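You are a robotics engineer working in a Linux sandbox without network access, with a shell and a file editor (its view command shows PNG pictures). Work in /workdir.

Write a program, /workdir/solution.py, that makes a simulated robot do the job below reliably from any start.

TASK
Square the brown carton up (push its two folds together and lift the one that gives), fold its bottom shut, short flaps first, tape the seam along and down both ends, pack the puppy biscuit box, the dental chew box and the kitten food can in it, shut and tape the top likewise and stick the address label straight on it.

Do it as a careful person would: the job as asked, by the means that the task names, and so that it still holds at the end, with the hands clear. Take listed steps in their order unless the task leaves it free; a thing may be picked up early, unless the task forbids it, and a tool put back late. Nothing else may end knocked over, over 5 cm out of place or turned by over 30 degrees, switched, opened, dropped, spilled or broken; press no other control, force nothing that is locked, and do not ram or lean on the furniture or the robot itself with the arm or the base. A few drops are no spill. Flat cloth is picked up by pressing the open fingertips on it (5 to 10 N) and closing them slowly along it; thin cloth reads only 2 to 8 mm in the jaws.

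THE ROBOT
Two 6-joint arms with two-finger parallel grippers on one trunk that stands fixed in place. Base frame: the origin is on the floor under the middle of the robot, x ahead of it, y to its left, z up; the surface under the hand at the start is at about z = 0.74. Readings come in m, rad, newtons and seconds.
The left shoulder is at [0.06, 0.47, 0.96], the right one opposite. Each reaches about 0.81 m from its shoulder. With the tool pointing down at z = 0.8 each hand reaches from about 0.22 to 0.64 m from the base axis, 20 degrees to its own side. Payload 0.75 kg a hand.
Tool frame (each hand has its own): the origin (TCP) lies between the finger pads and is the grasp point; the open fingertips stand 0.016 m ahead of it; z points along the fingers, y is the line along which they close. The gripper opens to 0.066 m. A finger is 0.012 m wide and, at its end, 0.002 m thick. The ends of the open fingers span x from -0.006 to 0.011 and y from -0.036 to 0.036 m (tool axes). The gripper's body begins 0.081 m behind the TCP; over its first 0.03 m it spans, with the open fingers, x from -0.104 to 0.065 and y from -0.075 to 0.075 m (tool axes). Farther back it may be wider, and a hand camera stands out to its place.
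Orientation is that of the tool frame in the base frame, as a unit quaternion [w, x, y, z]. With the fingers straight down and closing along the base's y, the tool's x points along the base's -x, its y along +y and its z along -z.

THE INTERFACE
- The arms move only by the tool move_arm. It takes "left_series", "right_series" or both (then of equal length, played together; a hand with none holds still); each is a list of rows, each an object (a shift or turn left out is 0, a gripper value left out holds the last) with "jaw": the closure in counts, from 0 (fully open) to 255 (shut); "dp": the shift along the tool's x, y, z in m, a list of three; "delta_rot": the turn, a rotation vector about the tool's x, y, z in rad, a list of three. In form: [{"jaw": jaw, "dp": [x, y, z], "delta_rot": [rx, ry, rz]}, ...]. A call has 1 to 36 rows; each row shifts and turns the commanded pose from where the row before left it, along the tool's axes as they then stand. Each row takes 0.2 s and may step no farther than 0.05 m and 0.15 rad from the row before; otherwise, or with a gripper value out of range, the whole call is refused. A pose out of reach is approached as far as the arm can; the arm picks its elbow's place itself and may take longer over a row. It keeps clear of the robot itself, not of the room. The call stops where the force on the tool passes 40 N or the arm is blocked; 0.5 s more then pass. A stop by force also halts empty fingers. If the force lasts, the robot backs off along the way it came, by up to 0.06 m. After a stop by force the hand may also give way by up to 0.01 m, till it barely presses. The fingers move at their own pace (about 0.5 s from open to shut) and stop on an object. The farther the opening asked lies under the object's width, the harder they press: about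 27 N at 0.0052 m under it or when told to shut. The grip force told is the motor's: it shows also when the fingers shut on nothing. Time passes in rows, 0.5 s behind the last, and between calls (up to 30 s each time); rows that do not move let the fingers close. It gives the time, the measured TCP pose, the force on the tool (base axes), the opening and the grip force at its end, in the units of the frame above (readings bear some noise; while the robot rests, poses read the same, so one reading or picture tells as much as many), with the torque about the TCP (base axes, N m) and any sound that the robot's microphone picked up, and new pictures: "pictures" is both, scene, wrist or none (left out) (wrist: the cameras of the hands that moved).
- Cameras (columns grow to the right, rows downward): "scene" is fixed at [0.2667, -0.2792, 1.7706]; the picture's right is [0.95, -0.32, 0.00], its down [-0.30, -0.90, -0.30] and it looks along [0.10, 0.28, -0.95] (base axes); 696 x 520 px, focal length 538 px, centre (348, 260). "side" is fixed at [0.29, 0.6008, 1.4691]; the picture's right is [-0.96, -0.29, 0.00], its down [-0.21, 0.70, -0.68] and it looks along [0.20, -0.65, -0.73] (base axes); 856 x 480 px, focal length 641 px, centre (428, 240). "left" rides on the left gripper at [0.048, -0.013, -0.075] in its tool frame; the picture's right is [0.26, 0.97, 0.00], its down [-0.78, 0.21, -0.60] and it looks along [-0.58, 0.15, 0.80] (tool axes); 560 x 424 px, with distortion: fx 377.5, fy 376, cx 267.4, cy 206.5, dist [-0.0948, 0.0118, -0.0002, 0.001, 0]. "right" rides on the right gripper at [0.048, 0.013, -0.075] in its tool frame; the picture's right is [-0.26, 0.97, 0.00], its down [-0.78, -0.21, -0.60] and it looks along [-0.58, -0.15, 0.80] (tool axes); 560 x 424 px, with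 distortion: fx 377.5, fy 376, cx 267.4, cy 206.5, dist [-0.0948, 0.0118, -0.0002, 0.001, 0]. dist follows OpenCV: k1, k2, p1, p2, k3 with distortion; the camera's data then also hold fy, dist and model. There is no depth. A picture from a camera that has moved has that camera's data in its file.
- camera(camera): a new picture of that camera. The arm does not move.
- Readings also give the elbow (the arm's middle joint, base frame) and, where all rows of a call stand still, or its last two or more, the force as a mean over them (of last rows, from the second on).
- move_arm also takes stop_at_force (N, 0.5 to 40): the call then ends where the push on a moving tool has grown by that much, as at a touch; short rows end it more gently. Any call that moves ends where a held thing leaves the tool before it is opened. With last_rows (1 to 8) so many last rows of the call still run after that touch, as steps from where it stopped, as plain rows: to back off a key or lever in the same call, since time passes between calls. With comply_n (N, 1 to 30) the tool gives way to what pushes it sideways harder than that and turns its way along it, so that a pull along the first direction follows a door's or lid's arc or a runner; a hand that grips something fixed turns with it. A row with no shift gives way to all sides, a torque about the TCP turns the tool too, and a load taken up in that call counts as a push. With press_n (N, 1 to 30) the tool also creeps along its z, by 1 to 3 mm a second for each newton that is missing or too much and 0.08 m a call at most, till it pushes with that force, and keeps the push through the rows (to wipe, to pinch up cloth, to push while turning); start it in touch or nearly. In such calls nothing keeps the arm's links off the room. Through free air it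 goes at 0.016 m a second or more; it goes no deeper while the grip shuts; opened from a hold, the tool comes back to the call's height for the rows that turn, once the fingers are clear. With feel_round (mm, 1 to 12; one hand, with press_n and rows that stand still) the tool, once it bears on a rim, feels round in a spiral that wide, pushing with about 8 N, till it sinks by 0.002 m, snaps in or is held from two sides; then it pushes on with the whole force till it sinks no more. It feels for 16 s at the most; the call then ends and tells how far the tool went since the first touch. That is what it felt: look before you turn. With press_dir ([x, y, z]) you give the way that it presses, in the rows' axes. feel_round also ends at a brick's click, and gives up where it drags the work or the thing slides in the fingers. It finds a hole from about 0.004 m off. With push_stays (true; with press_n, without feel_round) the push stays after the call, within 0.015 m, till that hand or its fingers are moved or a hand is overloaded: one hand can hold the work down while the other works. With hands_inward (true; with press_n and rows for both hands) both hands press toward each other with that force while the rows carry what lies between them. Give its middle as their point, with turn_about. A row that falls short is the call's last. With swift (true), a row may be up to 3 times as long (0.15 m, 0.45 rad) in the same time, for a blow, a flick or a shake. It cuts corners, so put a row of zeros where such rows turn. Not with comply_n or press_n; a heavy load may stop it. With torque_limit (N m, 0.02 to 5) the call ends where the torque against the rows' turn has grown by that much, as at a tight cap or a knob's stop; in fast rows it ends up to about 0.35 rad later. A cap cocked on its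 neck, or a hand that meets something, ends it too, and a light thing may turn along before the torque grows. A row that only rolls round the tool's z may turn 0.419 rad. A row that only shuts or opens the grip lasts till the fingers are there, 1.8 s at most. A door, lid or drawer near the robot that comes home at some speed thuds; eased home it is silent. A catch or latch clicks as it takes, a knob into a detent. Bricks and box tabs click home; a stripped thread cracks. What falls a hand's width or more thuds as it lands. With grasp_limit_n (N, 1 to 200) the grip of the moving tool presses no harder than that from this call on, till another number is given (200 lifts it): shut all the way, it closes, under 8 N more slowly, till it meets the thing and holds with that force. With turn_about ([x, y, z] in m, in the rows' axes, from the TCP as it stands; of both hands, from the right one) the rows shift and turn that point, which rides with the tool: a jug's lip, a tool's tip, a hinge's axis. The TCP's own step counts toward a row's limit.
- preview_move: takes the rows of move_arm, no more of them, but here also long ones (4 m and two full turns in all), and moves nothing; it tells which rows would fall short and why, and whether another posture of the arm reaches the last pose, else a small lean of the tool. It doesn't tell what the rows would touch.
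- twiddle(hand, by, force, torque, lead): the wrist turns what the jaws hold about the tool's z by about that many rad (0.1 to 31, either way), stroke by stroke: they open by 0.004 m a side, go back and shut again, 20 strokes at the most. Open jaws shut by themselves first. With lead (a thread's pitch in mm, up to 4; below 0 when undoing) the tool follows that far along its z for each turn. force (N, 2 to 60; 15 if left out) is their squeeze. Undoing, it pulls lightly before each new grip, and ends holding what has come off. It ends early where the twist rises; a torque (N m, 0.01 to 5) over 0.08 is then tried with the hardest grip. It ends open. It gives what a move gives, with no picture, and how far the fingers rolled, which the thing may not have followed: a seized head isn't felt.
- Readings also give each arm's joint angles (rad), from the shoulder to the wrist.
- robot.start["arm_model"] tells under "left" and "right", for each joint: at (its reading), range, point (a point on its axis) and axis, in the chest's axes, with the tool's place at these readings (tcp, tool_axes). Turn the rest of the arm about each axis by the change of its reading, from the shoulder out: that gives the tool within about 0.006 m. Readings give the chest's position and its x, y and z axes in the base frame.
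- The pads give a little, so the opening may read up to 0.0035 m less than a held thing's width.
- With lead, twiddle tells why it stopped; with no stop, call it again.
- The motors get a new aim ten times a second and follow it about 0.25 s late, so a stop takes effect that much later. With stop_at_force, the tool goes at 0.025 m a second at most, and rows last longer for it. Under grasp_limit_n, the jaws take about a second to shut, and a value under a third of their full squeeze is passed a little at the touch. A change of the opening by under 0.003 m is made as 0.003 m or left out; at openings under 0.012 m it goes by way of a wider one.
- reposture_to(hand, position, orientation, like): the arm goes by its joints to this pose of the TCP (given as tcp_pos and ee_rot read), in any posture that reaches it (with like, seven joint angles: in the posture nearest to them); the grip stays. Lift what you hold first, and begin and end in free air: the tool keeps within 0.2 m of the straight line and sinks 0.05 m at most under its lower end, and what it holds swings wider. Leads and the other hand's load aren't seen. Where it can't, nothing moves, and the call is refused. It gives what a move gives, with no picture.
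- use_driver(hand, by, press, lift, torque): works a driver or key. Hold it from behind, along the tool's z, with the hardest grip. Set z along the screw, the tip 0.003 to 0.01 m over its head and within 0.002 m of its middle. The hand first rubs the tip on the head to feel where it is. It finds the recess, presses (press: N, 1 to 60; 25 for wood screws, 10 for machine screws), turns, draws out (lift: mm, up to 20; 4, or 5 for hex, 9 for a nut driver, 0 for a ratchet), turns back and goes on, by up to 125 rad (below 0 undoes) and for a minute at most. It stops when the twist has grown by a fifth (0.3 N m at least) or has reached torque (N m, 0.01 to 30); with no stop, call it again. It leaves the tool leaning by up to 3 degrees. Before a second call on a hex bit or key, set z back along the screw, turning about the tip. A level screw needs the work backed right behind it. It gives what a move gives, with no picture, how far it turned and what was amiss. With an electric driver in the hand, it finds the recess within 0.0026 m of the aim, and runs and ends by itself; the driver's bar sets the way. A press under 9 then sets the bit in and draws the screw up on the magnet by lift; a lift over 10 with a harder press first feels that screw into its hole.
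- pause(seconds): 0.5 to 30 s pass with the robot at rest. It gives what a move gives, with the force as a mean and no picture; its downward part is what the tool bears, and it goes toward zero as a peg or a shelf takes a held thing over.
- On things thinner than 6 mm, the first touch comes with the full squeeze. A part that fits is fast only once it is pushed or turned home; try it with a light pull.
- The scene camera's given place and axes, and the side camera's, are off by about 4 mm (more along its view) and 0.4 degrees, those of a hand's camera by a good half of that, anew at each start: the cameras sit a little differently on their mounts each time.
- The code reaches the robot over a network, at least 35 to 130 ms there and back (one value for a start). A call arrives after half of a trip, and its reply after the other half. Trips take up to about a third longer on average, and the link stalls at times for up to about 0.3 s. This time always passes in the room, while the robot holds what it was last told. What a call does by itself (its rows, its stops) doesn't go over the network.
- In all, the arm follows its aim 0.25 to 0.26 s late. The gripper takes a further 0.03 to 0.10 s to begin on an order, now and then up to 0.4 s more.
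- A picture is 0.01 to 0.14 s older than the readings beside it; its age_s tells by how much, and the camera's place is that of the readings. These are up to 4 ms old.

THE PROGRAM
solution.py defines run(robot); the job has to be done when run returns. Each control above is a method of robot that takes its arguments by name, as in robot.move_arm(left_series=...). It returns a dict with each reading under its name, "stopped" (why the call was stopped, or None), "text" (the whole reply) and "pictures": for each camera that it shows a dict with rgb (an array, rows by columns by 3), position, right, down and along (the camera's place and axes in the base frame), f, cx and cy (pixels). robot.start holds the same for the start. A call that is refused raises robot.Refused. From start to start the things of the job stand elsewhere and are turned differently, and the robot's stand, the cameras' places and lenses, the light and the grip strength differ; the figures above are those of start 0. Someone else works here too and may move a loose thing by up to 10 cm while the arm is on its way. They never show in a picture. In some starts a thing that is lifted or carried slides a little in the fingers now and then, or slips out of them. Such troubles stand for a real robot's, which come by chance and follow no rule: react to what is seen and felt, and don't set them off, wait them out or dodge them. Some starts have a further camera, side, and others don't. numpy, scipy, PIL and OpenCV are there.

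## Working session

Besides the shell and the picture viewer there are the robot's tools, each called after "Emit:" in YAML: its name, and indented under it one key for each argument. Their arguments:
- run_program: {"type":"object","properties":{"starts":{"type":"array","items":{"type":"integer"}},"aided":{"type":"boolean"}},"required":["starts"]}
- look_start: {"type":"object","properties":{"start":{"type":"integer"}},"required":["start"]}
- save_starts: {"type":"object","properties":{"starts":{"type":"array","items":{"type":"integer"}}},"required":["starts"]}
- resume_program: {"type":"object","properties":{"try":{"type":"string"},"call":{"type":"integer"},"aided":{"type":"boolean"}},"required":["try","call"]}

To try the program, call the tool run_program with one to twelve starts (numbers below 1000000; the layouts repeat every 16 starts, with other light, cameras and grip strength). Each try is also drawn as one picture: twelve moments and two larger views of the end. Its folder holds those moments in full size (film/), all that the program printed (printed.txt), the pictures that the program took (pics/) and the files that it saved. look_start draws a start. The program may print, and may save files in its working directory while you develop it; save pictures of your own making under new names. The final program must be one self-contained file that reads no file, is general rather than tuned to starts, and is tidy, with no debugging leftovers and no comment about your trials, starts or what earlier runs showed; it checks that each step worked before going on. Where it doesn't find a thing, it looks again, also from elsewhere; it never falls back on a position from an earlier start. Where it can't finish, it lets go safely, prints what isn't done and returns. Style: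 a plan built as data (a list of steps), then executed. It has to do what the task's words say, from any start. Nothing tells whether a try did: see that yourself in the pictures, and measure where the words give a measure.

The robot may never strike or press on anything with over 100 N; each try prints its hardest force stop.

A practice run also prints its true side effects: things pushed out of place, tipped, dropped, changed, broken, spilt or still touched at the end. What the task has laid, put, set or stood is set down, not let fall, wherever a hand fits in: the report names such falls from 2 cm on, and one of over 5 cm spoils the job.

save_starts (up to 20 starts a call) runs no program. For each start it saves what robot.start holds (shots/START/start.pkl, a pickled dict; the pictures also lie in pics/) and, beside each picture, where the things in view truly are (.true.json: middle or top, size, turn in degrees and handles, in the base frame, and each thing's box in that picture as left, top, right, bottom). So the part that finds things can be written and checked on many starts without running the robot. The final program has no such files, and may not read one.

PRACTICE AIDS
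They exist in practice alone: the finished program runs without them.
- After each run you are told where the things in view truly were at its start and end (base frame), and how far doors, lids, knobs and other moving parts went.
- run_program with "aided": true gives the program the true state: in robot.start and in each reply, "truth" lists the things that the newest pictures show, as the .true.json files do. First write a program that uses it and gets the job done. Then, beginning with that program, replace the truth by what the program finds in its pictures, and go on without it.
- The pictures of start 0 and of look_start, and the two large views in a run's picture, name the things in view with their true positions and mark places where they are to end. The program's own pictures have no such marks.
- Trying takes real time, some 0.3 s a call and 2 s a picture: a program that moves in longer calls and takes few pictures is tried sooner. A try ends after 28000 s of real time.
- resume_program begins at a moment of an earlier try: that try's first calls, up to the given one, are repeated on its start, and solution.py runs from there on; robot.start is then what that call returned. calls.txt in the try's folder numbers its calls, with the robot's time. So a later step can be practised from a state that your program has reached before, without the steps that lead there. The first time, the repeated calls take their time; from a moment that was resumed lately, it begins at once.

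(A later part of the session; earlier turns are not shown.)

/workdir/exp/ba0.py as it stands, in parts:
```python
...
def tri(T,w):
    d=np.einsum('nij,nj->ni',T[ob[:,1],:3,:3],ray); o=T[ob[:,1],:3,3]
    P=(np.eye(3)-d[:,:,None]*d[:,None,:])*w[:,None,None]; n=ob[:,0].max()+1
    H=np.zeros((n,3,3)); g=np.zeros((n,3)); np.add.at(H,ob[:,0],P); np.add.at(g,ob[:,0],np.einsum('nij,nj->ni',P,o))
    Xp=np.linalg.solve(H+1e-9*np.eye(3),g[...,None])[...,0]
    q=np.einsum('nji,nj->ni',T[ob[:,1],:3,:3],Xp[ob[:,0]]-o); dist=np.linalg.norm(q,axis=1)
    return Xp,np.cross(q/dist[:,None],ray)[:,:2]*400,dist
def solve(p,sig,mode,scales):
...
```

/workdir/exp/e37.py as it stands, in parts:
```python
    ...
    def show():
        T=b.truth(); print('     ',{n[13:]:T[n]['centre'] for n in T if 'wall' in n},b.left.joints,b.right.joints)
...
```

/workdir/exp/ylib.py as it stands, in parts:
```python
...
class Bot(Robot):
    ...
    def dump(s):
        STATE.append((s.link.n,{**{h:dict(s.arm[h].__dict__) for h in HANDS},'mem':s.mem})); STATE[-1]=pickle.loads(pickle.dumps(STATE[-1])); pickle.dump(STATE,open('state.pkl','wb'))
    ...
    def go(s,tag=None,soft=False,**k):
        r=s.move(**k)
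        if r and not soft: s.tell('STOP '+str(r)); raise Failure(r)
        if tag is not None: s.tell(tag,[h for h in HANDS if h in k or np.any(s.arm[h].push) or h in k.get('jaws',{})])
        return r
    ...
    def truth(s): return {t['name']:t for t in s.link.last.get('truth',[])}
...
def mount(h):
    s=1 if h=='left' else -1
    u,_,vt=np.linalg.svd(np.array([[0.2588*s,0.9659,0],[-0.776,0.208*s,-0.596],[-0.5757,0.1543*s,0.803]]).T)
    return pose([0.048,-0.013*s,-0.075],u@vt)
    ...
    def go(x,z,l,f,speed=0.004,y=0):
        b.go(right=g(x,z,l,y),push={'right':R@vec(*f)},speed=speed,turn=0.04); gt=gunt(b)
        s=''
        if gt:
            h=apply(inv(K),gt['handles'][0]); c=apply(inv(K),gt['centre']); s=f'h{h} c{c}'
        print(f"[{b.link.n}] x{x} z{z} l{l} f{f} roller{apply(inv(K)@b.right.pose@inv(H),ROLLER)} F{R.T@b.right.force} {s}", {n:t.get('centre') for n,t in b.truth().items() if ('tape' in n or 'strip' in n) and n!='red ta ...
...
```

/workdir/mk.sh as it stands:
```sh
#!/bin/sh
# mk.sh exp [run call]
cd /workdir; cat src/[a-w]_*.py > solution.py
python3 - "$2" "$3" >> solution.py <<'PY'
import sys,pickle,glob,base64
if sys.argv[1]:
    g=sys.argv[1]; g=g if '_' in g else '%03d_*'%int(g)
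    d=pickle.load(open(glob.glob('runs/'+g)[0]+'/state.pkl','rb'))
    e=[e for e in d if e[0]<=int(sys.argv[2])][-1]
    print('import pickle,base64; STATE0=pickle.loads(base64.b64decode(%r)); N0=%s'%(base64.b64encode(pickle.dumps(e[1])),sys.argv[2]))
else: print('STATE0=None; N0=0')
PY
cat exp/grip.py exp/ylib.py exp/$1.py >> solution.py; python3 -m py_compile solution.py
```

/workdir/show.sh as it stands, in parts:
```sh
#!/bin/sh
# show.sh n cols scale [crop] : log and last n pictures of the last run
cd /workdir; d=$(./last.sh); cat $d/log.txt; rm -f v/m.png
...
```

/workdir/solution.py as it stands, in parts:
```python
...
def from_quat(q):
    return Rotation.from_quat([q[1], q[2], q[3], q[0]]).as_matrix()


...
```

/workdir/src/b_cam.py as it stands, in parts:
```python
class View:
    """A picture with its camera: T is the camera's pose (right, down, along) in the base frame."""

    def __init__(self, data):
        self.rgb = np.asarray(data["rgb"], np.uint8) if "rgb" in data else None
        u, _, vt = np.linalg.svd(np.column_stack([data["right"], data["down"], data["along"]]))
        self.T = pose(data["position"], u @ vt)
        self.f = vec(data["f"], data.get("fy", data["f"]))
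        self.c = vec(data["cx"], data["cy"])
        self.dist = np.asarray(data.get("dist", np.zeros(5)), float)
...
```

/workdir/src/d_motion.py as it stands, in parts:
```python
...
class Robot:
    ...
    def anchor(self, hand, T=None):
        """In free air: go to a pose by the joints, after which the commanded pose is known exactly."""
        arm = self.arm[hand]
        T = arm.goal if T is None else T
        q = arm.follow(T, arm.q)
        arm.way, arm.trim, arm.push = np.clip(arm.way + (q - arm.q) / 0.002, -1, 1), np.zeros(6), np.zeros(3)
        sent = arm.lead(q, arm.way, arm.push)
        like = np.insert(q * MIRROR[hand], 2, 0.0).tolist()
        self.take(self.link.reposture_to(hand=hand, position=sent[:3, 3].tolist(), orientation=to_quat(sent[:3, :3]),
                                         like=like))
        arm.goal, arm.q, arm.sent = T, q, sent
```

View /workdir/v/m.png

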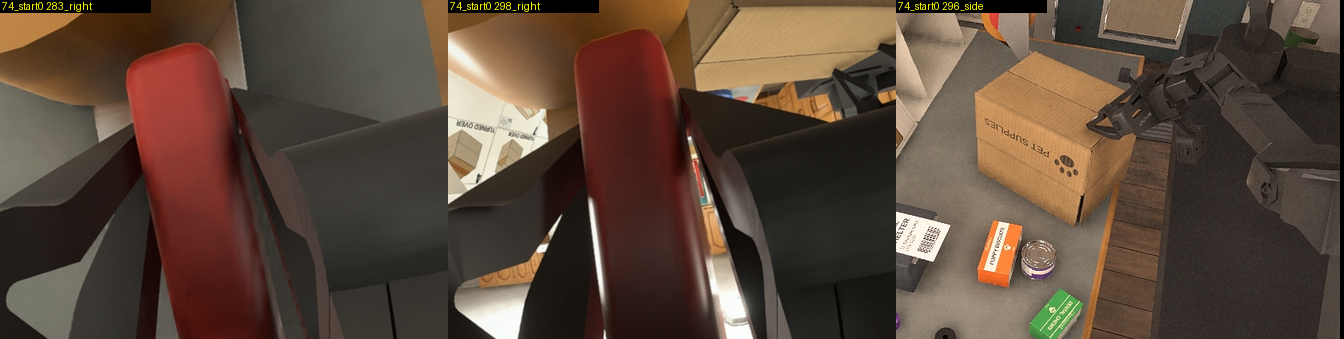

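```bash
cd /workdir; mkdir -p old dev; cp -r src old/src0; sed -i 's#cat src/\[a-w\]_\*.py#cat old/src0/[a-w]_*.py#' mk.sh; rm src/b_cam.py src/d_motion.py
cat > src/a_base.py <<'E'
"""Squares up a flat carton, shuts and tapes its bottom, packs it, shuts and tapes its top and labels it."""
import itertools
import math
from collections import namedtuple

import cv2
import numpy as np
from scipy.ndimage import gaussian_filter1d, maximum_filter1d
from scipy.spatial.transform import Rotation

# ---------------------------------------------------------------- geometry

X, Y, Z = np.eye(3)
TABLE = 0.74
rad, deg = np.radians, np.degrees


class Failure(Exception):
    """Something could not be done."""


def vec(*a):
    return np.array(a, float)


def unit(v):
    v = np.asarray(v, float)
    return v / np.linalg.norm(v, axis=-1, keepdims=True)


def rot(v):
    return cv2.Rodrigues(np.asarray(v, float))[0]


def rotvec(R):
    return Rotation.from_matrix(R).as_rotvec()


def rx(a):
    c, s = math.cos(a), math.sin(a)
    return np.array([[1.0, 0, 0], [0, c, -s], [0, s, c]])


def ry(a):
    c, s = math.cos(a), math.sin(a)
    return np.array([[c, 0, s], [0, 1.0, 0], [-s, 0, c]])


def rz(a):
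    c, s = math.cos(a), math.sin(a)
    return np.array([[c, -s, 0], [s, c, 0], [0, 0, 1.0]])


def pose(p=(0, 0, 0), R=None):
    T = np.eye(4)
    T[:3, 3] = p
    if R is not None:
        T[:3, :3] = R
    return T


def spot(x, y, yaw):
    """A frame on the table."""
    return pose([x, y, TABLE], rz(yaw))


def inv(T):
    return pose(-T[:3, :3].T @ T[:3, 3], T[:3, :3].T)


def apply(T, pts):
    return np.asarray(pts, float) @ T[:3, :3].T + T[:3, 3]


def shifted(T, by):
    return pose(T[:3, 3] + by, T[:3, :3])


def aim(z, y=None, x=None):
    """Axes with z as given and y (or x) as near as may be to the one given."""
    z = unit(z)
    x = unit(np.cross(y, z) if y is not None else np.asarray(x, float) - z * np.dot(x, z))
    return np.column_stack([x, np.cross(z, x), z])


def slant(away, toward, angle):
    """The direction that is turned by an angle in degrees from one axis toward another."""
    return away * math.cos(rad(angle)) + toward * math.sin(rad(angle))


def between(A, B, s):
    return pose(A[:3, 3] + s * (B[:3, 3] - A[:3, 3]), A[:3, :3] @ rot(s * rotvec(A[:3, :3].T @ B[:3, :3])))


def gap(A, B):
    """The distance and the angle between two poses."""
    cosine = (np.sum(A[:3, :3] * B[:3, :3]) - 1) / 2
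    return np.linalg.norm(B[:3, 3] - A[:3, 3]), math.acos(min(1, max(-1, cosine)))


def wrap(a, period=2 * math.pi):
    return (a + period / 2) % period - period / 2


Part = namedtuple("Part", "T half colour round")


def block(x, y, z, colour="any"):
    """A block between the given bounds."""
    low, high = np.array([x, y, z], float).T
    return Part(pose((low + high) / 2), np.abs(high - low) / 2, colour, False)


def drum(x, y, radius, z, colour="any"):
    """An upright cylinder."""
    return Part(pose([x, y, (z[0] + z[1]) / 2]), vec(radius, radius, (z[1] - z[0]) / 2), colour, True)


def placed(T, parts):
    return [part._replace(T=T @ part.T) for part in parts]


def skin(parts, step):
    """Points all over the parts' faces."""
    points = []
    for part in parts:
        grid = np.stack(np.meshgrid(*[np.linspace(-1, 1, math.ceil(2 * h / step) + 1) for h in part.half]), -1)
        grid = grid[np.abs(grid).max(-1) == 1]
        if part.round:
            grid[:, :2] /= np.maximum(np.linalg.norm(grid[:, :2], axis=1, keepdims=True), 1)
        points.append(apply(part.T, grid * part.half))
    return np.vstack(points)


class Solid:
    """Parts stacked for quick reckoning."""

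    def __init__(self, parts):
        self.T, self.half, self.colour, self.round = (np.array(column) for column in zip(*parts))

    def distances(self, pts):
        """How near the points come to each part; below 0 inside it."""
        local = np.abs((pts - self.T[:, None, :3, 3]) @ self.T[:, :3, :3])
        local[self.round, :, 0] = np.hypot(local[self.round, :, 0], local[self.round, :, 1])
        local[self.round, :, 1] = 0
        out = local - self.half[:, None]
        deepest = np.maximum(np.maximum(out[..., 0], out[..., 1]), out[..., 2]).min(1)
        np.maximum(out, 0, out=out)
        return np.sqrt(np.einsum("pnk,pnk->pn", out, out).min(1)) + np.minimum(deepest, 0)

    def entries(self, eye, rays):
        """How far each unit ray runs before it enters each part."""
        start = (eye - self.T[:, None, :3, 3]) @ self.T[:, :3, :3]
        way = rays @ self.T[:, :3, :3] + 1e-12
        half = np.maximum(self.half[:, None] - 0.0002, 0.0001)
        first, second = (-half - start) / way, (half - start) / way
        near, far = np.minimum(first, second).max(-1), np.maximum(first, second).min(-1)
        for k in np.flatnonzero(self.round):
            a, b = (way[k, :, :2] ** 2).sum(-1), way[k, :, :2] @ start[k, 0, :2]
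            root = np.sqrt(np.maximum(b * b - a * (start[k, 0, :2] @ start[k, 0, :2] - half[k, 0, 0] ** 2), 0))
            near[k], far[k] = np.maximum(near[k], (-b - root) / a), np.minimum(far[k], (root - b) / a)
        return np.where((near < far) & (far > 0), near, np.inf)
E
cat > src/b_arm.py <<'E'


# ---------------------------------------------------------------- the arms

HANDS = ("left", "right")
SIDE = {"left": 1, "right": -1}
OTHER = {"left": "right", "right": "left"}
SHOULDER = {hand: vec(0.06, 0.47 * side, 0.96) for hand, side in SIDE.items()}
MIRROR = {"left": vec(-1, 1, 1, -1, 1, -1), "right": np.ones(6)}
UPPER, UPPER_BEND, FORE, HAND, TIP = 0.3059, 0.1974, 0.3, 0.1998, 0.016
LIMITS = np.array([[-3.05, 3.05], [-1.81, 1.22], [0.26, 3.1], [-3.05, 3.05], [0.08, 2.19], [-3.05, 3.05]])
OPEN, SHUT = 0.066, 0.0
STIFFNESS = vec(80, 225, 165, 65, 85, 28)
FRICTION = vec(4.2, 4.0, 4.0, 2.0, 1.8, 4.8) / 1000
FRICTION_PER_LOAD = vec(0, 0.48, 0.4, 0, 0, 0)
SAG = np.array([[0, 11, 0, 0, 0, 0], [0, 24, 19, 0, 0, 0], [0, 19, 9, 35, 24, 0]]) / 1000
STAND = [block((-0.4, 0.175), (-0.62, 0.62), (0.7, 0.835))] + [drum(0.06, 0.47 * side, 0.075, (0.8, 1.0))
                                                                for side in SIDE.values()]
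GRIPPER = {hand: [block((-0.035, 0.022), (-0.075, 0.075), (-0.098, -0.073)),
                  block((0.02, 0.063), (-0.013 * side - 0.014, -0.013 * side + 0.014), (-0.09, -0.068)),
                  block((-0.105, -0.04), (-0.027, 0.027), (-0.14, -0.097)),
                  block((-0.035, 0.032), (-0.032, 0.032), (-0.215, -0.098))] for hand, side in SIDE.items()}
GRIPPER_SKIN = {hand: skin(parts, 0.017) for hand, parts in GRIPPER.items()}
LINK = [block((-0.035, 0.035), (-0.035, 0.035), (0, FORE))]
LINK_SKIN = skin(LINK, 0.04)
FINGER_SKIN = np.array([(x * min(0.003 + 0.32 * back, 0.023), y * min(0.002 + 0.37 * back, 0.025), TIP - back)
                        for back in np.arange(0, 0.09, 0.008) for x in (-1, 1) for y in (0, 1)])


def tip(point, R):
    """The tool pose with axes R whose fingertips are at the point."""
    return pose(np.asarray(point, float) - TIP * R[:, 2], R)


def fingers(opening):
    one = FINGER_SKIN + opening / 2 * Y
    return np.vstack([one, one * vec(1, -1, 1)])


def forward(hand, q):
    """Tool pose, elbow and wrist for six joint angles (counted as on the right arm)."""
    elbow = SHOULDER[hand] + UPPER * (rz(q[0]) @ ry(q[1] + UPPER_BEND))[:, 2]
    R = rz(q[0]) @ ry(q[1] + q[2])
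    wrist = elbow + FORE * R[:, 2]
    R = R @ rz(q[3]) @ ry(q[4]) @ rz(q[5])
    return pose(wrist + HAND * R[:, 2], R), elbow, wrist


def posture(hand, T):
    """The joint angles that give a tool pose with the elbow up and the wrist bent forward, or None."""
    w = T[:3, 3] - HAND * T[:3, 2] - SHOULDER[hand]
    d = np.linalg.norm(w)
    if not 0.1 < d < UPPER + FORE - 0.001:
        return None
    q0 = math.atan2(w[1], w[0])
    lean = math.atan2(math.hypot(w[0], w[1]), w[2]) - math.acos((UPPER ** 2 + d * d - FORE ** 2) / (2 * UPPER * d))
    q1 = lean - UPPER_BEND
    q2 = math.acos((d * d - UPPER ** 2 - FORE ** 2) / (2 * UPPER * FORE)) + UPPER_BEND
    M = (rz(q0) @ ry(q1 + q2)).T @ T[:3, :3]
    q = vec(q0, q1, q2, math.atan2(M[1, 2], M[0, 2]), math.acos(min(1, max(-1, M[2, 2]))),
            math.atan2(M[2, 1], -M[2, 0]))
    return q if slack(q) > 0 else None


def slack(q):
    """How far the joints are from their nearest limit."""
    return float(min((q - LIMITS[:, 0]).min(), (LIMITS[:, 1] - q).min()))


def links(hand, q):
    """The frames of the tool, the forearm and the upper arm."""
    T, elbow, wrist = forward(hand, q)
    level = rz(q[0])
    return T, pose(elbow, level @ ry(q[1] + q[2])), pose(SHOULDER[hand], level @ ry(q[1] + UPPER_BEND))


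def arm_parts(hand, q, opening):
    T, fore, upper = links(hand, q)
    jaws = [block((-wide, wide), (-opening / 2 - wide, opening / 2 + wide), z)
            for wide, z in ((0.012, (-0.012, TIP)), (0.024, (-0.073, -0.012)))]
    return placed(T, GRIPPER[hand] + jaws) + placed(fore, LINK) + placed(upper, LINK)


def levers(hand, q):
    """The tool pose, the points where weights act and a function that gives the joint torques of a force."""
    T, elbow, wrist = forward(hand, q)
    level, fore = rz(q[0])[:, 1], rz(q[0]) @ ry(q[1] + q[2])
    axes = np.array([Z, level, level, fore[:, 2], (fore @ rz(q[3]))[:, 1], T[:3, 2]])
    pivots = np.array([SHOULDER[hand], SHOULDER[hand], elbow, wrist, wrist, wrist])
    return T, (elbow, wrist, T[:3, 3]), lambda point, force: (np.cross(axes, point - pivots)) @ force


class Arm:
    """One soft arm. It leads each wanted pose by the sag and the friction of its joints, and by the wanted push."""

    def __init__(self, hand, reading):
        self.hand, self.opening, self.anchored = hand, OPEN, False
        self.zero, self.flex, self.play, self.way = np.zeros((4, 6))
        self.hold()
        self.read(reading)
        self.sent = self.read_pose
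        self.stay()

    def hold(self, parts=(), mass=0.0, centre=(0, 0, 0), touch=(0, 0, TIP)):
        """Tell what the hand carries and with which point it pushes, in the tool's frame."""
        self.held, self.mass, self.centre, self.touch = list(parts), mass, centre, touch
        self.held_skin = skin(parts, 0.02) if parts else np.zeros((0, 3))

    def read(self, reading):
        h = self.hand
        w, x, y, z = reading[h + "_ee_rot"]
        self.read_pose = pose(reading[h + "_tcp_pos"], Rotation.from_quat([x, y, z, w]).as_matrix())
        self.joints = np.array(reading[h + "_joint angles"])[[0, 1, 3, 4, 5, 6]] * MIRROR[h]
        self.force, self.width = np.array(reading[h + "_wrist_force"]), reading[h + "_width"]

    def weight_lag(self, q):
        T, points, torque = levers(self.hand, q)
        lag = sum(sag * torque(point, Z) for sag, point in zip(SAG, points))
        return lag + torque(apply(T, self.centre), 9.81 * self.mass * Z) / STIFFNESS

    def error(self, lag):
        """How far the joints truly stand from their readings."""
        return self.zero - self.flex * lag - self.play * np.tanh(lag / 0.0005)

    @property
    def true_joints(self):
        return self.joints + self.error(self.weight_lag(self.joints))

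    @property
    def pose(self):
        return forward(self.hand, self.true_joints)[0]

    @property
    def tip(self):
        return apply(self.pose, TIP * Z)

    @property
    def miss(self):
        """How far the tool stands from its goal."""
        return self.pose[:3, 3] - self.goal[:3, 3]

    def stay(self):
        """Want the pose that the arm has now."""
        self.q, self.goal, self.push = self.true_joints, self.pose, np.zeros(3)

    def skin(self, q, opening):
        """Points on the fingers, and on the rest of the hand, its load and the forearm."""
        T, fore, _ = links(self.hand, q)
        return apply(T, fingers(opening)), np.vstack([apply(T, GRIPPER_SKIN[self.hand]), apply(T, self.held_skin),
                                                      apply(fore, LINK_SKIN)])

    def parts(self, q=None):
        q = self.q if q is None else q
        return arm_parts(self.hand, q, self.opening) + placed(forward(self.hand, q)[0], self.held)

    def lead(self, q, way, push):
        """The pose to command so that the joints come to q and the hand pushes as wanted."""
        T, _, torque = levers(self.hand, q)
        lag = self.weight_lag(q)
        friction = way * (FRICTION + FRICTION_PER_LOAD * np.abs(lag))
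        give = torque(apply(T, self.touch), push) / STIFFNESS
        return forward(self.hand, q - self.error(lag) + lag + friction + give)[0]

    def track(self, stations):
        """The arm's states (goal, q, way, push, sent) along a list of (pose, push)."""
        states, q, way, at = [], self.q, self.way, self.goal
        for T, push in stations:
            last, q = q, q if max(gap(at, T)) < 1e-6 else posture(self.hand, T)
            if q is None or np.abs(q - last).max() > 1.5:
                raise Failure(f"the {self.hand} arm cannot reach {T[:3, 3].round(3)}")
            way, at = np.clip(way + (q - last) / 0.002, -1, 1), T
            states.append((T, q, way, push, self.lead(q, way, push)))
        return states


def route(arm, goal, obstacles, margin=0.03):
    """Joint angles at the corners of a way to the goal posture that keeps clear of the obstacles."""
    solid, random = Solid(obstacles), np.random.default_rng(0)

    def room(q):
        return solid.distances(np.vstack(arm.skin(q, max(arm.opening, arm.width))))

    ends = np.minimum(room(arm.q), room(goal))
    needed = np.minimum(margin, ends - 0.002 - 0.15 * np.abs(ends))

    def clear(a, b):
        steps = np.linspace(0, 1, int(np.abs(b - a).max() / 0.05) + 2)[1:]
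        return all((room(a + s * (b - a)) >= needed).all() for s in random.permutation(steps))

    if clear(arm.q, goal):
        return [arm.q, goal]
    trees = [[arm.q]], [[goal]]
    for attempt in range(1500):
        wish = arm.q + random.random(6) * (goal - arm.q) + random.normal(size=6) * (0.2 + attempt / 1000)
        wish = np.clip(wish, LIMITS[:, 0] + 0.1, LIMITS[:, 1] - 0.1)
        grown, other = trees[attempt % 2], trees[1 - attempt % 2]
        near = min(grown, key=lambda way: np.abs(way[-1] - wish).sum())
        new = near[-1] + (wish - near[-1]) * min(1, 0.7 / np.abs(wish - near[-1]).max())
        if not clear(near[-1], new):
            continue
        grown.append(near + [new])
        near = min(other, key=lambda way: np.abs(way[-1] - new).sum())
        if clear(new, near[-1]):
            corners = (grown[-1] + near[::-1])[::-1 if attempt % 2 else 1]
            way = corners[:1]
            while len(corners) > 1:
                reach = next(k for k in range(len(corners) - 1, 0, -1) if k == 1 or clear(corners[0], corners[k]))
                corners = corners[reach:]
                way.append(corners[0])
            return way
    raise Failure(f"the {arm.hand} arm finds no free way")


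def paced(hand, corners, pace):
    """Joint angles, one set for each row, along the corners of a way."""
    rows = []
    for a, b in zip(corners, corners[1:]):
        fine = np.linspace(a, b, int(np.abs(b - a).max() / 0.02) + 2)
        poses = [forward(hand, q)[0] for q in fine]
        gaps = np.array([gap(A, B) for A, B in zip(poses, poses[1:])]) / vec(0.042, 0.13)
        length = np.append(0, np.cumsum(np.maximum(gaps.max(1), np.abs(fine[1] - fine[0]).max() / 0.2))) / pace
        marks = np.linspace(0, length[-1], math.ceil(length[-1] + 1e-9) + 1)[1:]
        rows += [a + s * (b - a) for s in np.interp(marks, length, np.linspace(0, 1, len(fine)))] + [b]
    return rows[:-1]


class Robot:
    """Both arms. Each call has rows for both, since an idle hand would let its push go."""

    def __init__(self, link):
        self.link, self.heard = link, ""
        self.arm = {hand: Arm(hand, link.start) for hand in HANDS}
        self.left, self.right = self.arm["left"], self.arm["right"]

    def call(self, control, **arguments):
        try:
            reading = getattr(self.link, control)(**arguments)
        except self.link.Refused as refusal:
            raise Failure(f"the robot refused a move ({refusal})") from refusal
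        for arm in self.arm.values():
            arm.read(reading)
        self.heard += reading["text"]
        return reading

    def move(self, left=(), right=(), push=None, jaws=None, speed=0.025, turn=0.1, dwell=0, may_stop=False):
        """Take the hands together through their poses, at a speed and a turn per row, and rest for some rows.

        push gives a hand the force (N) that it is to exert from now on, jaws its opening (m).
        """
        paths = {h: [self.arm[h].goal] + ([p] if isinstance(p, np.ndarray) else list(p))
                 for h, p in zip(HANDS, (left, right))}
        legs = max(2, *map(len, paths.values())) + dwell
        moving = [h for h in HANDS if len(paths[h]) > 1 or h in (push or {})]
        paths = {h: p + p[-1:] * (legs - len(p)) for h, p in paths.items()}
        pushes = {h: (a.push, np.asarray((push or {}).get(h, a.push), float)) for h, a in self.arm.items()}
        stations = {h: [] for h in HANDS}
        for leg in range(legs - 1):
            rows = max(max(d / speed, a / turn) for d, a in [gap(p[leg], p[leg + 1]) for p in paths.values()])
            if leg == 0:
                rows = max(rows, *(np.linalg.norm(b - a) / 4 for a, b in pushes.values()))
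            rows = max(1, math.ceil(rows - 1e-4))
            for s in np.arange(1, rows + 1) / rows:
                for h, (a, b) in pushes.items():
                    stations[h].append((between(paths[h][leg], paths[h][leg + 1], s), b if leg else a + s * (b - a)))
        states = {h: self.arm[h].track(stations[h]) for h in HANDS}
        for hand, opening in (jaws or {}).items():
            self.arm[hand].opening = opening
        stopped = self.play(states)
        for hand, arm in self.arm.items():
            if not stopped:
                arm.goal, arm.q, arm.way, arm.push, _ = states[hand][-1]
                continue
            arm.sent, arm.anchored = arm.read_pose, False
            if hand in moving:
                arm.stay()
        if stopped and not may_stop:
            raise Failure(f"a move was stopped ({stopped})")

    def play(self, states):
        """Send the commanded poses as rows. Returns why they were stopped, or None."""
        rows = [{hand: arm.sent for hand, arm in self.arm.items()}]
        for pair in zip(*(states[hand] for hand in HANDS)):
            last, row = rows[-1], {hand: state[-1] for hand, state in zip(HANDS, pair)}
            pieces = math.ceil(max(max(d / 0.049, a / 0.148, 1) for d, a in [gap(last[h], row[h]) for h in HANDS]))
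            rows += [{h: between(last[h], row[h], (k + 1) / pieces) for h in HANDS} for k in range(pieces)]
        for first in range(0, len(rows) - 1, 36):
            series, some = {}, rows[first:first + 37]
            for hand, arm in self.arm.items():
                steps = [inv(A[hand]) @ B[hand] for A, B in zip(some, some[1:])]
                series[hand + "_series"] = [{"jaw": round(255 * (1 - arm.opening / OPEN)),
                                             "dp": D[:3, 3].round(7).tolist(),
                                             "delta_rot": rotvec(D[:3, :3]).round(7).tolist()} for D in steps]
                arm.sent = some[-1][hand]
            reading = self.call("move_arm", **series)
            if reading["stopped"] or "approached as far" in reading["text"]:
                return reading["stopped"] or "out of reach"
        return None

    def anchor(self, hand):
        """In free air: go to the goal by the joints, after which the commanded pose is known exactly."""
        arm = self.arm[hand]
        arm.push, arm.anchored = np.zeros(3), True
        arm.sent = arm.lead(arm.q, arm.way, arm.push)
        x, y, z, w = Rotation.from_matrix(arm.sent[:3, :3]).as_quat().tolist()
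        self.call("reposture_to", hand=hand, position=arm.sent[:3, 3].tolist(), orientation=[w, x, y, z],
                  like=np.insert(arm.q * MIRROR[hand], 2, 0.0).tolist())

    def travel(self, obstacles, goals, jaws=None, pace=1.0):
        """Take hands through free air to their goals, round the obstacles and each other."""
        ends = {hand: posture(hand, T) for hand, T in goals.items()}
        if any(q is None for q in ends.values()):
            raise Failure("a hand cannot reach its place")
        for hand, opening in (jaws or {}).items():
            self.arm[hand].opening = opening
        order = sorted(ends, key=lambda hand: -self.apart({hand: ends[hand]}))
        rows = {}
        for hand in order:
            beside = self.arm[OTHER[hand]].parts(ends[OTHER[hand]] if OTHER[hand] in rows else None)
            rows[hand] = paced(hand, route(self.arm[hand], ends[hand], obstacles + beside), pace)
        together = all(self.apart({hand: way[min(k, len(way) - 1)] for hand, way in rows.items()}) > 0.04
                       for k in range(max(map(len, rows.values()))))
        for hands in [order] if together else [[hand] for hand in order]:
            self.move(**{hand: [forward(hand, q)[0] for q in rows[hand]] for hand in hands}, speed=1, turn=1)
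        for hand in order:
            arm = self.arm[hand]
            if not arm.anchored or gap(arm.pose, arm.goal)[0] > 0.012:
                self.anchor(hand)

    def apart(self, joints):
        """The room between the arms, with some of them at other joint angles."""
        left = np.vstack(self.left.skin(joints.get("left", self.left.q), self.left.opening))
        return Solid(self.right.parts(joints.get("right"))).distances(left).min()

    def home_in(self, hand, within=0.0012):
        """In free air: take out what the hand misses its goal by sideways. Returns the shift that this needs."""
        arm, goal, shift = self.arm[hand], self.arm[hand].goal, np.zeros(3)
        for _ in range(3):
            miss = (arm.pose[:3, 3] - goal[:3, 3]) * vec(1, 1, 0)
            if np.linalg.norm(miss) < within:
                break
            shift -= 0.7 * miss
            self.move(**{hand: shifted(goal, shift)})
        return shift
E
rm src/c_arm.py
cat > src/c_eyes.py <<'E'


# ---------------------------------------------------------------- the cameras

class View:
    """A picture with its camera: T is the camera's pose (right, down, along) in the base frame."""

    def __init__(self, camera, data):
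        self.camera, self.rgb = camera, np.ascontiguousarray(data["rgb"], np.uint8)
        u, _, vt = np.linalg.svd(np.column_stack([data["right"], data["down"], data["along"]]))
        self.T = self.read_pose = pose(data["position"], u @ vt)
        self.f, self.c = vec(data["f"], data.get("fy", data["f"])), vec(data["cx"], data["cy"])
        self.dist = np.asarray(data.get("dist", np.zeros(5)), float)
        self.clear = np.ones(self.rgb.shape[:2], np.uint8)
        self.joints = self.lag = self.tones = None

    def project(self, pts):
        q = (pts - self.T[:3, 3]) @ self.T[:3, :3]
        n = q[..., :2] / np.maximum(q[..., 2:], 1e-3)
        r2 = np.minimum(n[..., :1] ** 2 + n[..., 1:] ** 2, 2.0)
        return n * (1 + self.dist[0] * r2 + self.dist[1] * r2 * r2) * self.f + self.c

    def rays(self, px):
        """Unit rays through pixels, in the camera's axes."""
        n = bent = (px - self.c) / self.f
        for _ in range(6):
            r2 = (n * n).sum(-1, keepdims=True)
            n = bent / (1 + self.dist[0] * r2 + self.dist[1] * r2 * r2)
        return unit(np.concatenate([n, np.ones_like(n[..., :1])], -1))

    def hide(self, parts):
        """Mark where parts of the robot block the picture."""
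        for part in parts:
            pts = skin([part._replace(half=part.half + 0.008)], 0.05)
            pts = pts[(pts - self.T[:3, 3]) @ self.T[:3, 2] > 0.05]
            if len(pts) > 2:
                cv2.fillConvexPoly(self.clear, cv2.convexHull(self.project(pts).astype(np.int32)), 0)

    @staticmethod
    def sample(image, px):
        """An image's values at a table of pixels; 0 outside it."""
        return cv2.remap(image, np.ascontiguousarray(px, np.float32), None, cv2.INTER_LINEAR)


class Eyes:
    """The cameras, and how they and the arms' joints truly stand against their readings."""

    def __init__(self, robot):
        self.robot = robot
        start = {camera: View(camera, data) for camera, data in robot.link.start["pictures"].items()}
        self.fixed = [camera for camera in start if camera not in HANDS]
        self.mount = {hand: inv(robot.arm[hand].read_pose) @ start[hand].T for hand in HANDS}
        self.trim = {camera: np.eye(4) for camera in start}
        self.beside_fingers = {}

    def shoot(self, camera):
        view = View(camera, self.robot.call("camera", camera=camera)["pictures"][camera])
        if camera in HANDS:
            arm = self.robot.arm[camera]
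            view.joints, view.lag = arm.joints, arm.weight_lag(arm.joints)
            if arm.width > OPEN - 0.003 and self.beside_fingers:
                view.clear = self.beside_fingers[camera].copy()
        view.T = self.place(view)
        for hand, arm in self.robot.arm.items():
            if hand != camera:
                view.hide(arm_parts(hand, arm.true_joints, arm.width))
        return view

    def place(self, view):
        """Where the camera truly was for a picture."""
        T = view.read_pose @ self.trim[view.camera]
        if view.camera not in HANDS:
            return T
        error = self.robot.arm[view.camera].error(view.lag)
        return forward(view.camera, view.joints + error)[0] @ inv(forward(view.camera, view.joints)[0]) @ T

    def poses(self, hand, eye, target):
        """Tool poses, one for each roll, that show the target in the part of the picture above the fingers."""
        ahead = aim(target - eye, x=vec(0.01, -1, 0.02))
        return [pose(eye, ahead @ rz(roll) @ rx(rad(-11))) @ inv(self.mount[hand])
                for roll in rad(np.arange(0, 360, 15))]

    def calibrate(self, views):
        """Adjust the cameras' mounts and the joints so that the pictures agree. Returns the points that they show."""
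        for hand in HANDS:
            own = [view for view in views if view.camera == hand]
            self.beside_fingers[hand] = self.finger_mask(own)
            for view in own:
                view.clear &= self.beside_fingers[hand]
        track, seen_in, rays = tracks(views)
        spread = np.concatenate([np.repeat([0.002, 0.004] if camera in HANDS else [0.005, 0.007], 3)
                                 for camera in self.trim] + [np.repeat([0.04, 0.6, 0.006], 6)] * 2)

        def misses(p, weight):
            for camera, twist in zip(self.trim, p.reshape(-1, 6)):
                self.trim[camera] = pose(twist[:3], rot(twist[3:]))
            for arm, values in zip(self.robot.arm.values(), p[-36:].reshape(2, 3, 6)):
                arm.zero, arm.flex, arm.play = values
            T = np.array([self.place(view) for view in views])[seen_in]
            way, eye = np.einsum("nij,nj->ni", T[:, :3, :3], rays), T[:, :3, 3]
            across = (np.eye(3) - way[:, :, None] * way[:, None, :]) * weight[:, None, None]
            firsts = np.flatnonzero(np.diff(track, prepend=-1))
            points = np.linalg.solve(np.add.reduceat(across, firsts) + 1e-9 * np.eye(3),
                                     np.add.reduceat(across @ eye[..., None], firsts))[..., 0]
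            local = np.einsum("nji,nj->ni", T[:, :3, :3], points[track] - eye)
            return 400 * np.cross(unit(local), rays)[:, :2], points, np.linalg.norm(local, axis=1)

        p, weight = np.zeros(len(spread)), np.ones(len(track))
        for scale in (30, 20, 12, 8, 5, 3, 2, 1.5, 1, 1):
            miss, _, depth = misses(p, weight)
            trust = 1 / (1 + (miss ** 2).sum(1) / scale ** 2)
            weight = (trust / np.maximum(depth, 0.1)) ** 2
            r = np.array([np.append(misses(q, weight)[0] * trust[:, None] * 2 / scale, q / spread)
                          for q in np.vstack([p, p + 1e-5 * np.eye(len(p))])])
            J = (r[1:] - r[0]) / 1e-5
            p = p - np.linalg.solve(J @ J.T, J @ r[0])
        miss, points, _ = misses(p, weight)
        agreed = np.linalg.norm(miss, axis=1) < 1.5
        if agreed.sum() < 400:
            raise Failure("the pictures do not agree well enough to calibrate the arms")
        for view in views:
            view.T = self.place(view)
        for arm in self.robot.arm.values():
            arm.stay()
        return points[np.bincount(track, agreed) >= 3]

    @staticmethod
    def finger_mask(views):
        """The pixels that the open fingers leave free: those that change and get bright from picture to picture."""
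        grey = np.array([cv2.cvtColor(view.rgb, cv2.COLOR_RGB2GRAY) for view in views])
        bright = np.percentile(grey, 70, axis=0)
        free = (bright > 0.7 * np.median(bright[:len(bright) // 4])).astype(np.uint8)
        return cv2.erode(cv2.morphologyEx(free, cv2.MORPH_OPEN, np.ones((15, 15))), np.ones((9, 9)))


def tracks(views):
    """Features that several views show: for each sighting the feature's number, the view's number and the ray."""
    sift, features = cv2.SIFT_create(1200, contrastThreshold=0.02), []
    for view in views:
        marks, looks = sift.detectAndCompute(cv2.cvtColor(view.rgb, cv2.COLOR_RGB2GRAY), view.clear)
        if len(marks) < 10:
            raise Failure("a camera shows nothing")
        features.append((view.rays(np.array([mark.pt for mark in marks])), np.sqrt(looks / looks.sum(1)[:, None])))
    parent = {}

    def root(sighting):
        while parent.setdefault(sighting, sighting) != sighting:
            sighting = parent[sighting]
        return sighting

    for (i, (rays_i, looks_i)), (j, (rays_j, looks_j)) in itertools.combinations(enumerate(features), 2):
        like = looks_i @ looks_j.T
        own, best = np.arange(len(like)), like.argmax(1)
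        first, mutual = like[own, best], like.argmax(0)[best] == own
        like[own, best] = 0
        own = own[mutual & (1 - first < 0.64 * (1 - like.max(1)))]
        if len(own) < 12:
            continue
        flat = [rays[:, :2] / rays[:, 2:] for rays in (rays_i[own], rays_j[best[own]])]
        fitting = cv2.findEssentialMat(*flat, np.eye(3), cv2.RANSAC, 0.999, 1 / 400)[1]
        if fitting is not None and fitting.sum() >= 12:
            for k in own[fitting.ravel() > 0]:
                parent[root((i, k))] = root((j, best[k]))
    groups = {}
    for sighting in list(parent):
        groups.setdefault(root(sighting), []).append(sighting)
    groups = [group for group in groups.values() if len({i for i, _ in group}) == len(group)]
    if len(groups) < 100:
        raise Failure("the pictures have too little in common to calibrate the arms")
    sightings = [(n, i, features[i][0][k]) for n, group in enumerate(groups) for i, k in group]
    return (np.array(column) for column in zip(*sightings))
E
cat > dev/hooks.py <<'E'


# ======== development hooks
import pickle, builtins, time, zlib
np.set_printoptions(suppress=True, precision=3, linewidth=220)
_log = open('log.txt', 'w')
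def print(*a, **k):
    builtins.print(*a, file=_log, **k); _log.flush()
class Link:
    def __init__(s, robot, n=0): s._r = robot; s.start = robot.start; s.n = n; s.Refused = robot.Refused; s.last = robot.start; s.truth = {}; s.t = 0
    def __getattr__(s, name):
        f = getattr(s._r, name)
        def call(**k):
            r = f(**k); s.n += 1; s.t = r.get('time', s.t)
            if name != 'camera': s.truth = {}
            s.truth.update({t['name']: t for t in r.get('truth', [])})
            for l in r['text'].split('\n'):
                if name != 'camera' and ':' in l and not any(w in l.split(':')[0] for w in ('time','tcp_pos','ee_rot','wrist_force','moment','width','finger_force','joint angles','elbow','chest','allow a turn','stops so far','mean force','truth')): print('   TXT', s.n, l[:150])
            return r
        return call
E
cat > dev/s1.py <<'E'
SURVEY = [
    {"left": ((0.33, 0.20, 1.12), (0.42, 0.15, 0.76), 0), "right": ((0.35, -0.45, 1.12), (0.47, -0.48, 0.76), 0)},
    {"left": ((0.45, 0.30, 1.10), (0.40, 0.05, 0.76), 90), "right": ((0.48, -0.40, 1.10), (0.42, -0.15, 0.76), -90)},
    {"left": ((0.28, 0.35, 1.05), (0.58, 0.10, 0.80), 0), "right": ((0.28, -0.13, 1.08), (0.55, 0.05, 0.78), 0)},
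    {"left": ((0.25, 0.05, 1.10), (0.48, -0.15, 0.76), -45), "right": ((0.30, -0.38, 1.10), (0.70, -0.15, 0.85), 60)},
    {"left": ((0.30, 0.08, 1.15), (0.70, 0.00, 0.85), 45), "right": ((0.25, -0.28, 1.15), (0.45, -0.22, 0.76), -45)},
    {"left": ((0.48, 0.14, 1.12), (0.35, 0.08, 0.76), -90), "right": ((0.42, -0.22, 1.12), (0.47, -0.48, 0.76), 90)},
    {"left": ((0.42, 0.22, 1.20), (0.48, -0.15, 0.76), 0), "right": ((0.48, -0.22, 1.12), (0.35, -0.22, 0.76), 150)},
    {"left": ((0.22, 0.25, 1.15), (0.45, -0.05, 0.78), 0), "right": ((0.24, -0.48, 1.15), (0.48, -0.12, 0.78), 0)},
]
UNKNOWN = [block((0.175, 1.2), (-1, 1), (0.7, 0.88)), block((0.64, 1.2), (-1, 1), (0.7, 1.2))]
def viewpoint(eyes, hand, eye, target, roll):
    best = []
    for k, T in enumerate(eyes.poses(hand, vec(*eye), vec(*target))):
        q = posture(hand, T)
        if q is None or slack(q) < 0.15: continue
        if Solid(STAND + UNKNOWN).distances(np.vstack(eyes.robot.arm[hand].skin(q, OPEN))).min() < 0.02: continue
        best.append((abs(wrap(rad(15 * k - roll))), k, T))
    return min(best)[2]
def run(link):
    link = Link(link); r = Robot(link); e = Eyes(r); views = []; truth = {}
    for h in HANDS: r.anchor(h)
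    for s in SURVEY:
        r.travel(STAND + UNKNOWN, {h: viewpoint(e, h, *s[h]) for h in HANDS})
        views += [e.shoot(h) for h in HANDS]; truth.update(link.truth)
        print(link.n, link.t, [(1000 * a.miss).round() for a in r.arm.values()], r.left.q.round(1), r.right.q.round(1))
    views += [e.shoot(c) for c in e.fixed]; truth.update(link.truth)
    pickle.dump(dict(views=[v.__dict__ for v in views], truth=truth, start={k: v for k, v in link.start.items() if k != 'truth'}), open('views.pkl', 'wb'))
E
cat > dev/off.py <<'E'
import glob,pickle,sys,time,json
for f in sorted(glob.glob('/workdir/src/*.py')): exec(compile(open(f).read(),f,'exec'))
np.set_printoptions(suppress=True,precision=3,linewidth=220)
class Fake:
    class Refused(Exception): pass
    def __init__(s,start): s.start=start
def view_of(d):
    v=View.__new__(View); v.__dict__.update(d); return v
E
python3 - <<'E'
exec(open('/workdir/dev/off.py').read()); exec(open('/workdir/dev/s1.py').read())
st=pickle.load(open('shots/0/start.pkl','rb')); r=Robot(Fake(st)); e=Eyes(r)
for s in SURVEY:
    o=''
    for h in HANDS:
        T=viewpoint(e,h,*s[h]); q=posture(h,T); t=time.time(); w=route(r.arm[h],q,STAND+UNKNOWN+r.arm[OTHER[h]].parts()); n=len(paced(h,w,1)); r.arm[h].q=q
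        o+=f'{q.round(1)} corners {len(w)} rows {n} {time.time()-t:.2f}s '
    print(o,round(r.apart({}),3))
E
```

```text
[-1.  -0.2  2.   0.7  0.9  2. ] corners 2 rows 27 0.02s [ 0.  -0.6  2.4  0.1  0.6  2.5] corners 2 rows 21 0.01s  0.508
[-0.1  0.2  1.8 -1.1  1.4 -1.1] corners 2 rows 39 0.02s [-0.1  0.3  1.6  1.   1.6  1.1] corners 2 rows 13 0.01s  0.571
[-0.8 -0.4  2.8  2.5  0.7  0.1] corners 3 rows 41 0.05s [ 1.3  0.   2.2 -1.7  0.8 -0.9] corners 3 rows 42 0.05s  0.305
[-1.4  0.3  1.5  0.9  1.2  0.8] corners 2 rows 10 0.01s [ 0.8 -0.5  2.6 -1.6  0.7 -0.4] corners 2 rows 8 0.00s  0.183
[-1.2  0.   2.   1.7  0.7  2. ] corners 2 rows 14 0.01s [ 0.7 -0.7  2.4  0.   0.6  2.4] corners 2 rows 34 0.02s  0.298
[-0.8  0.7  0.6  0.1  1.9  2.1] corners 2 rows 16 0.01s [ 0.9  0.5  1.2 -0.9  2.  -1.4] corners 2 rows 35 0.03s  0.09
[-0.6 -0.1  1.7 -0.2  0.7  2.7] corners 2 rows 8 0.01s [0.3 0.6 0.9 0.6 2.  1.3] corners 2 rows 23 0.02s  0.326
[-1.4 -0.6  2.4  1.2  0.7  1.3] corners 2 rows 8 0.01s [-0.9 -0.9  2.6  1.2  1.5  1.8] corners 2 rows 16 0.01s  0.495
```

```bash
cd /workdir; cat src/*.py dev/hooks.py dev/s1.py > solution.py; (for i in $(seq 1 12); do sleep 10; free -m | sed -n 2p; ps aux | grep -c robot_link; done > /tmp/mem.txt 2>&1 &)
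```

```text
(no output)
```

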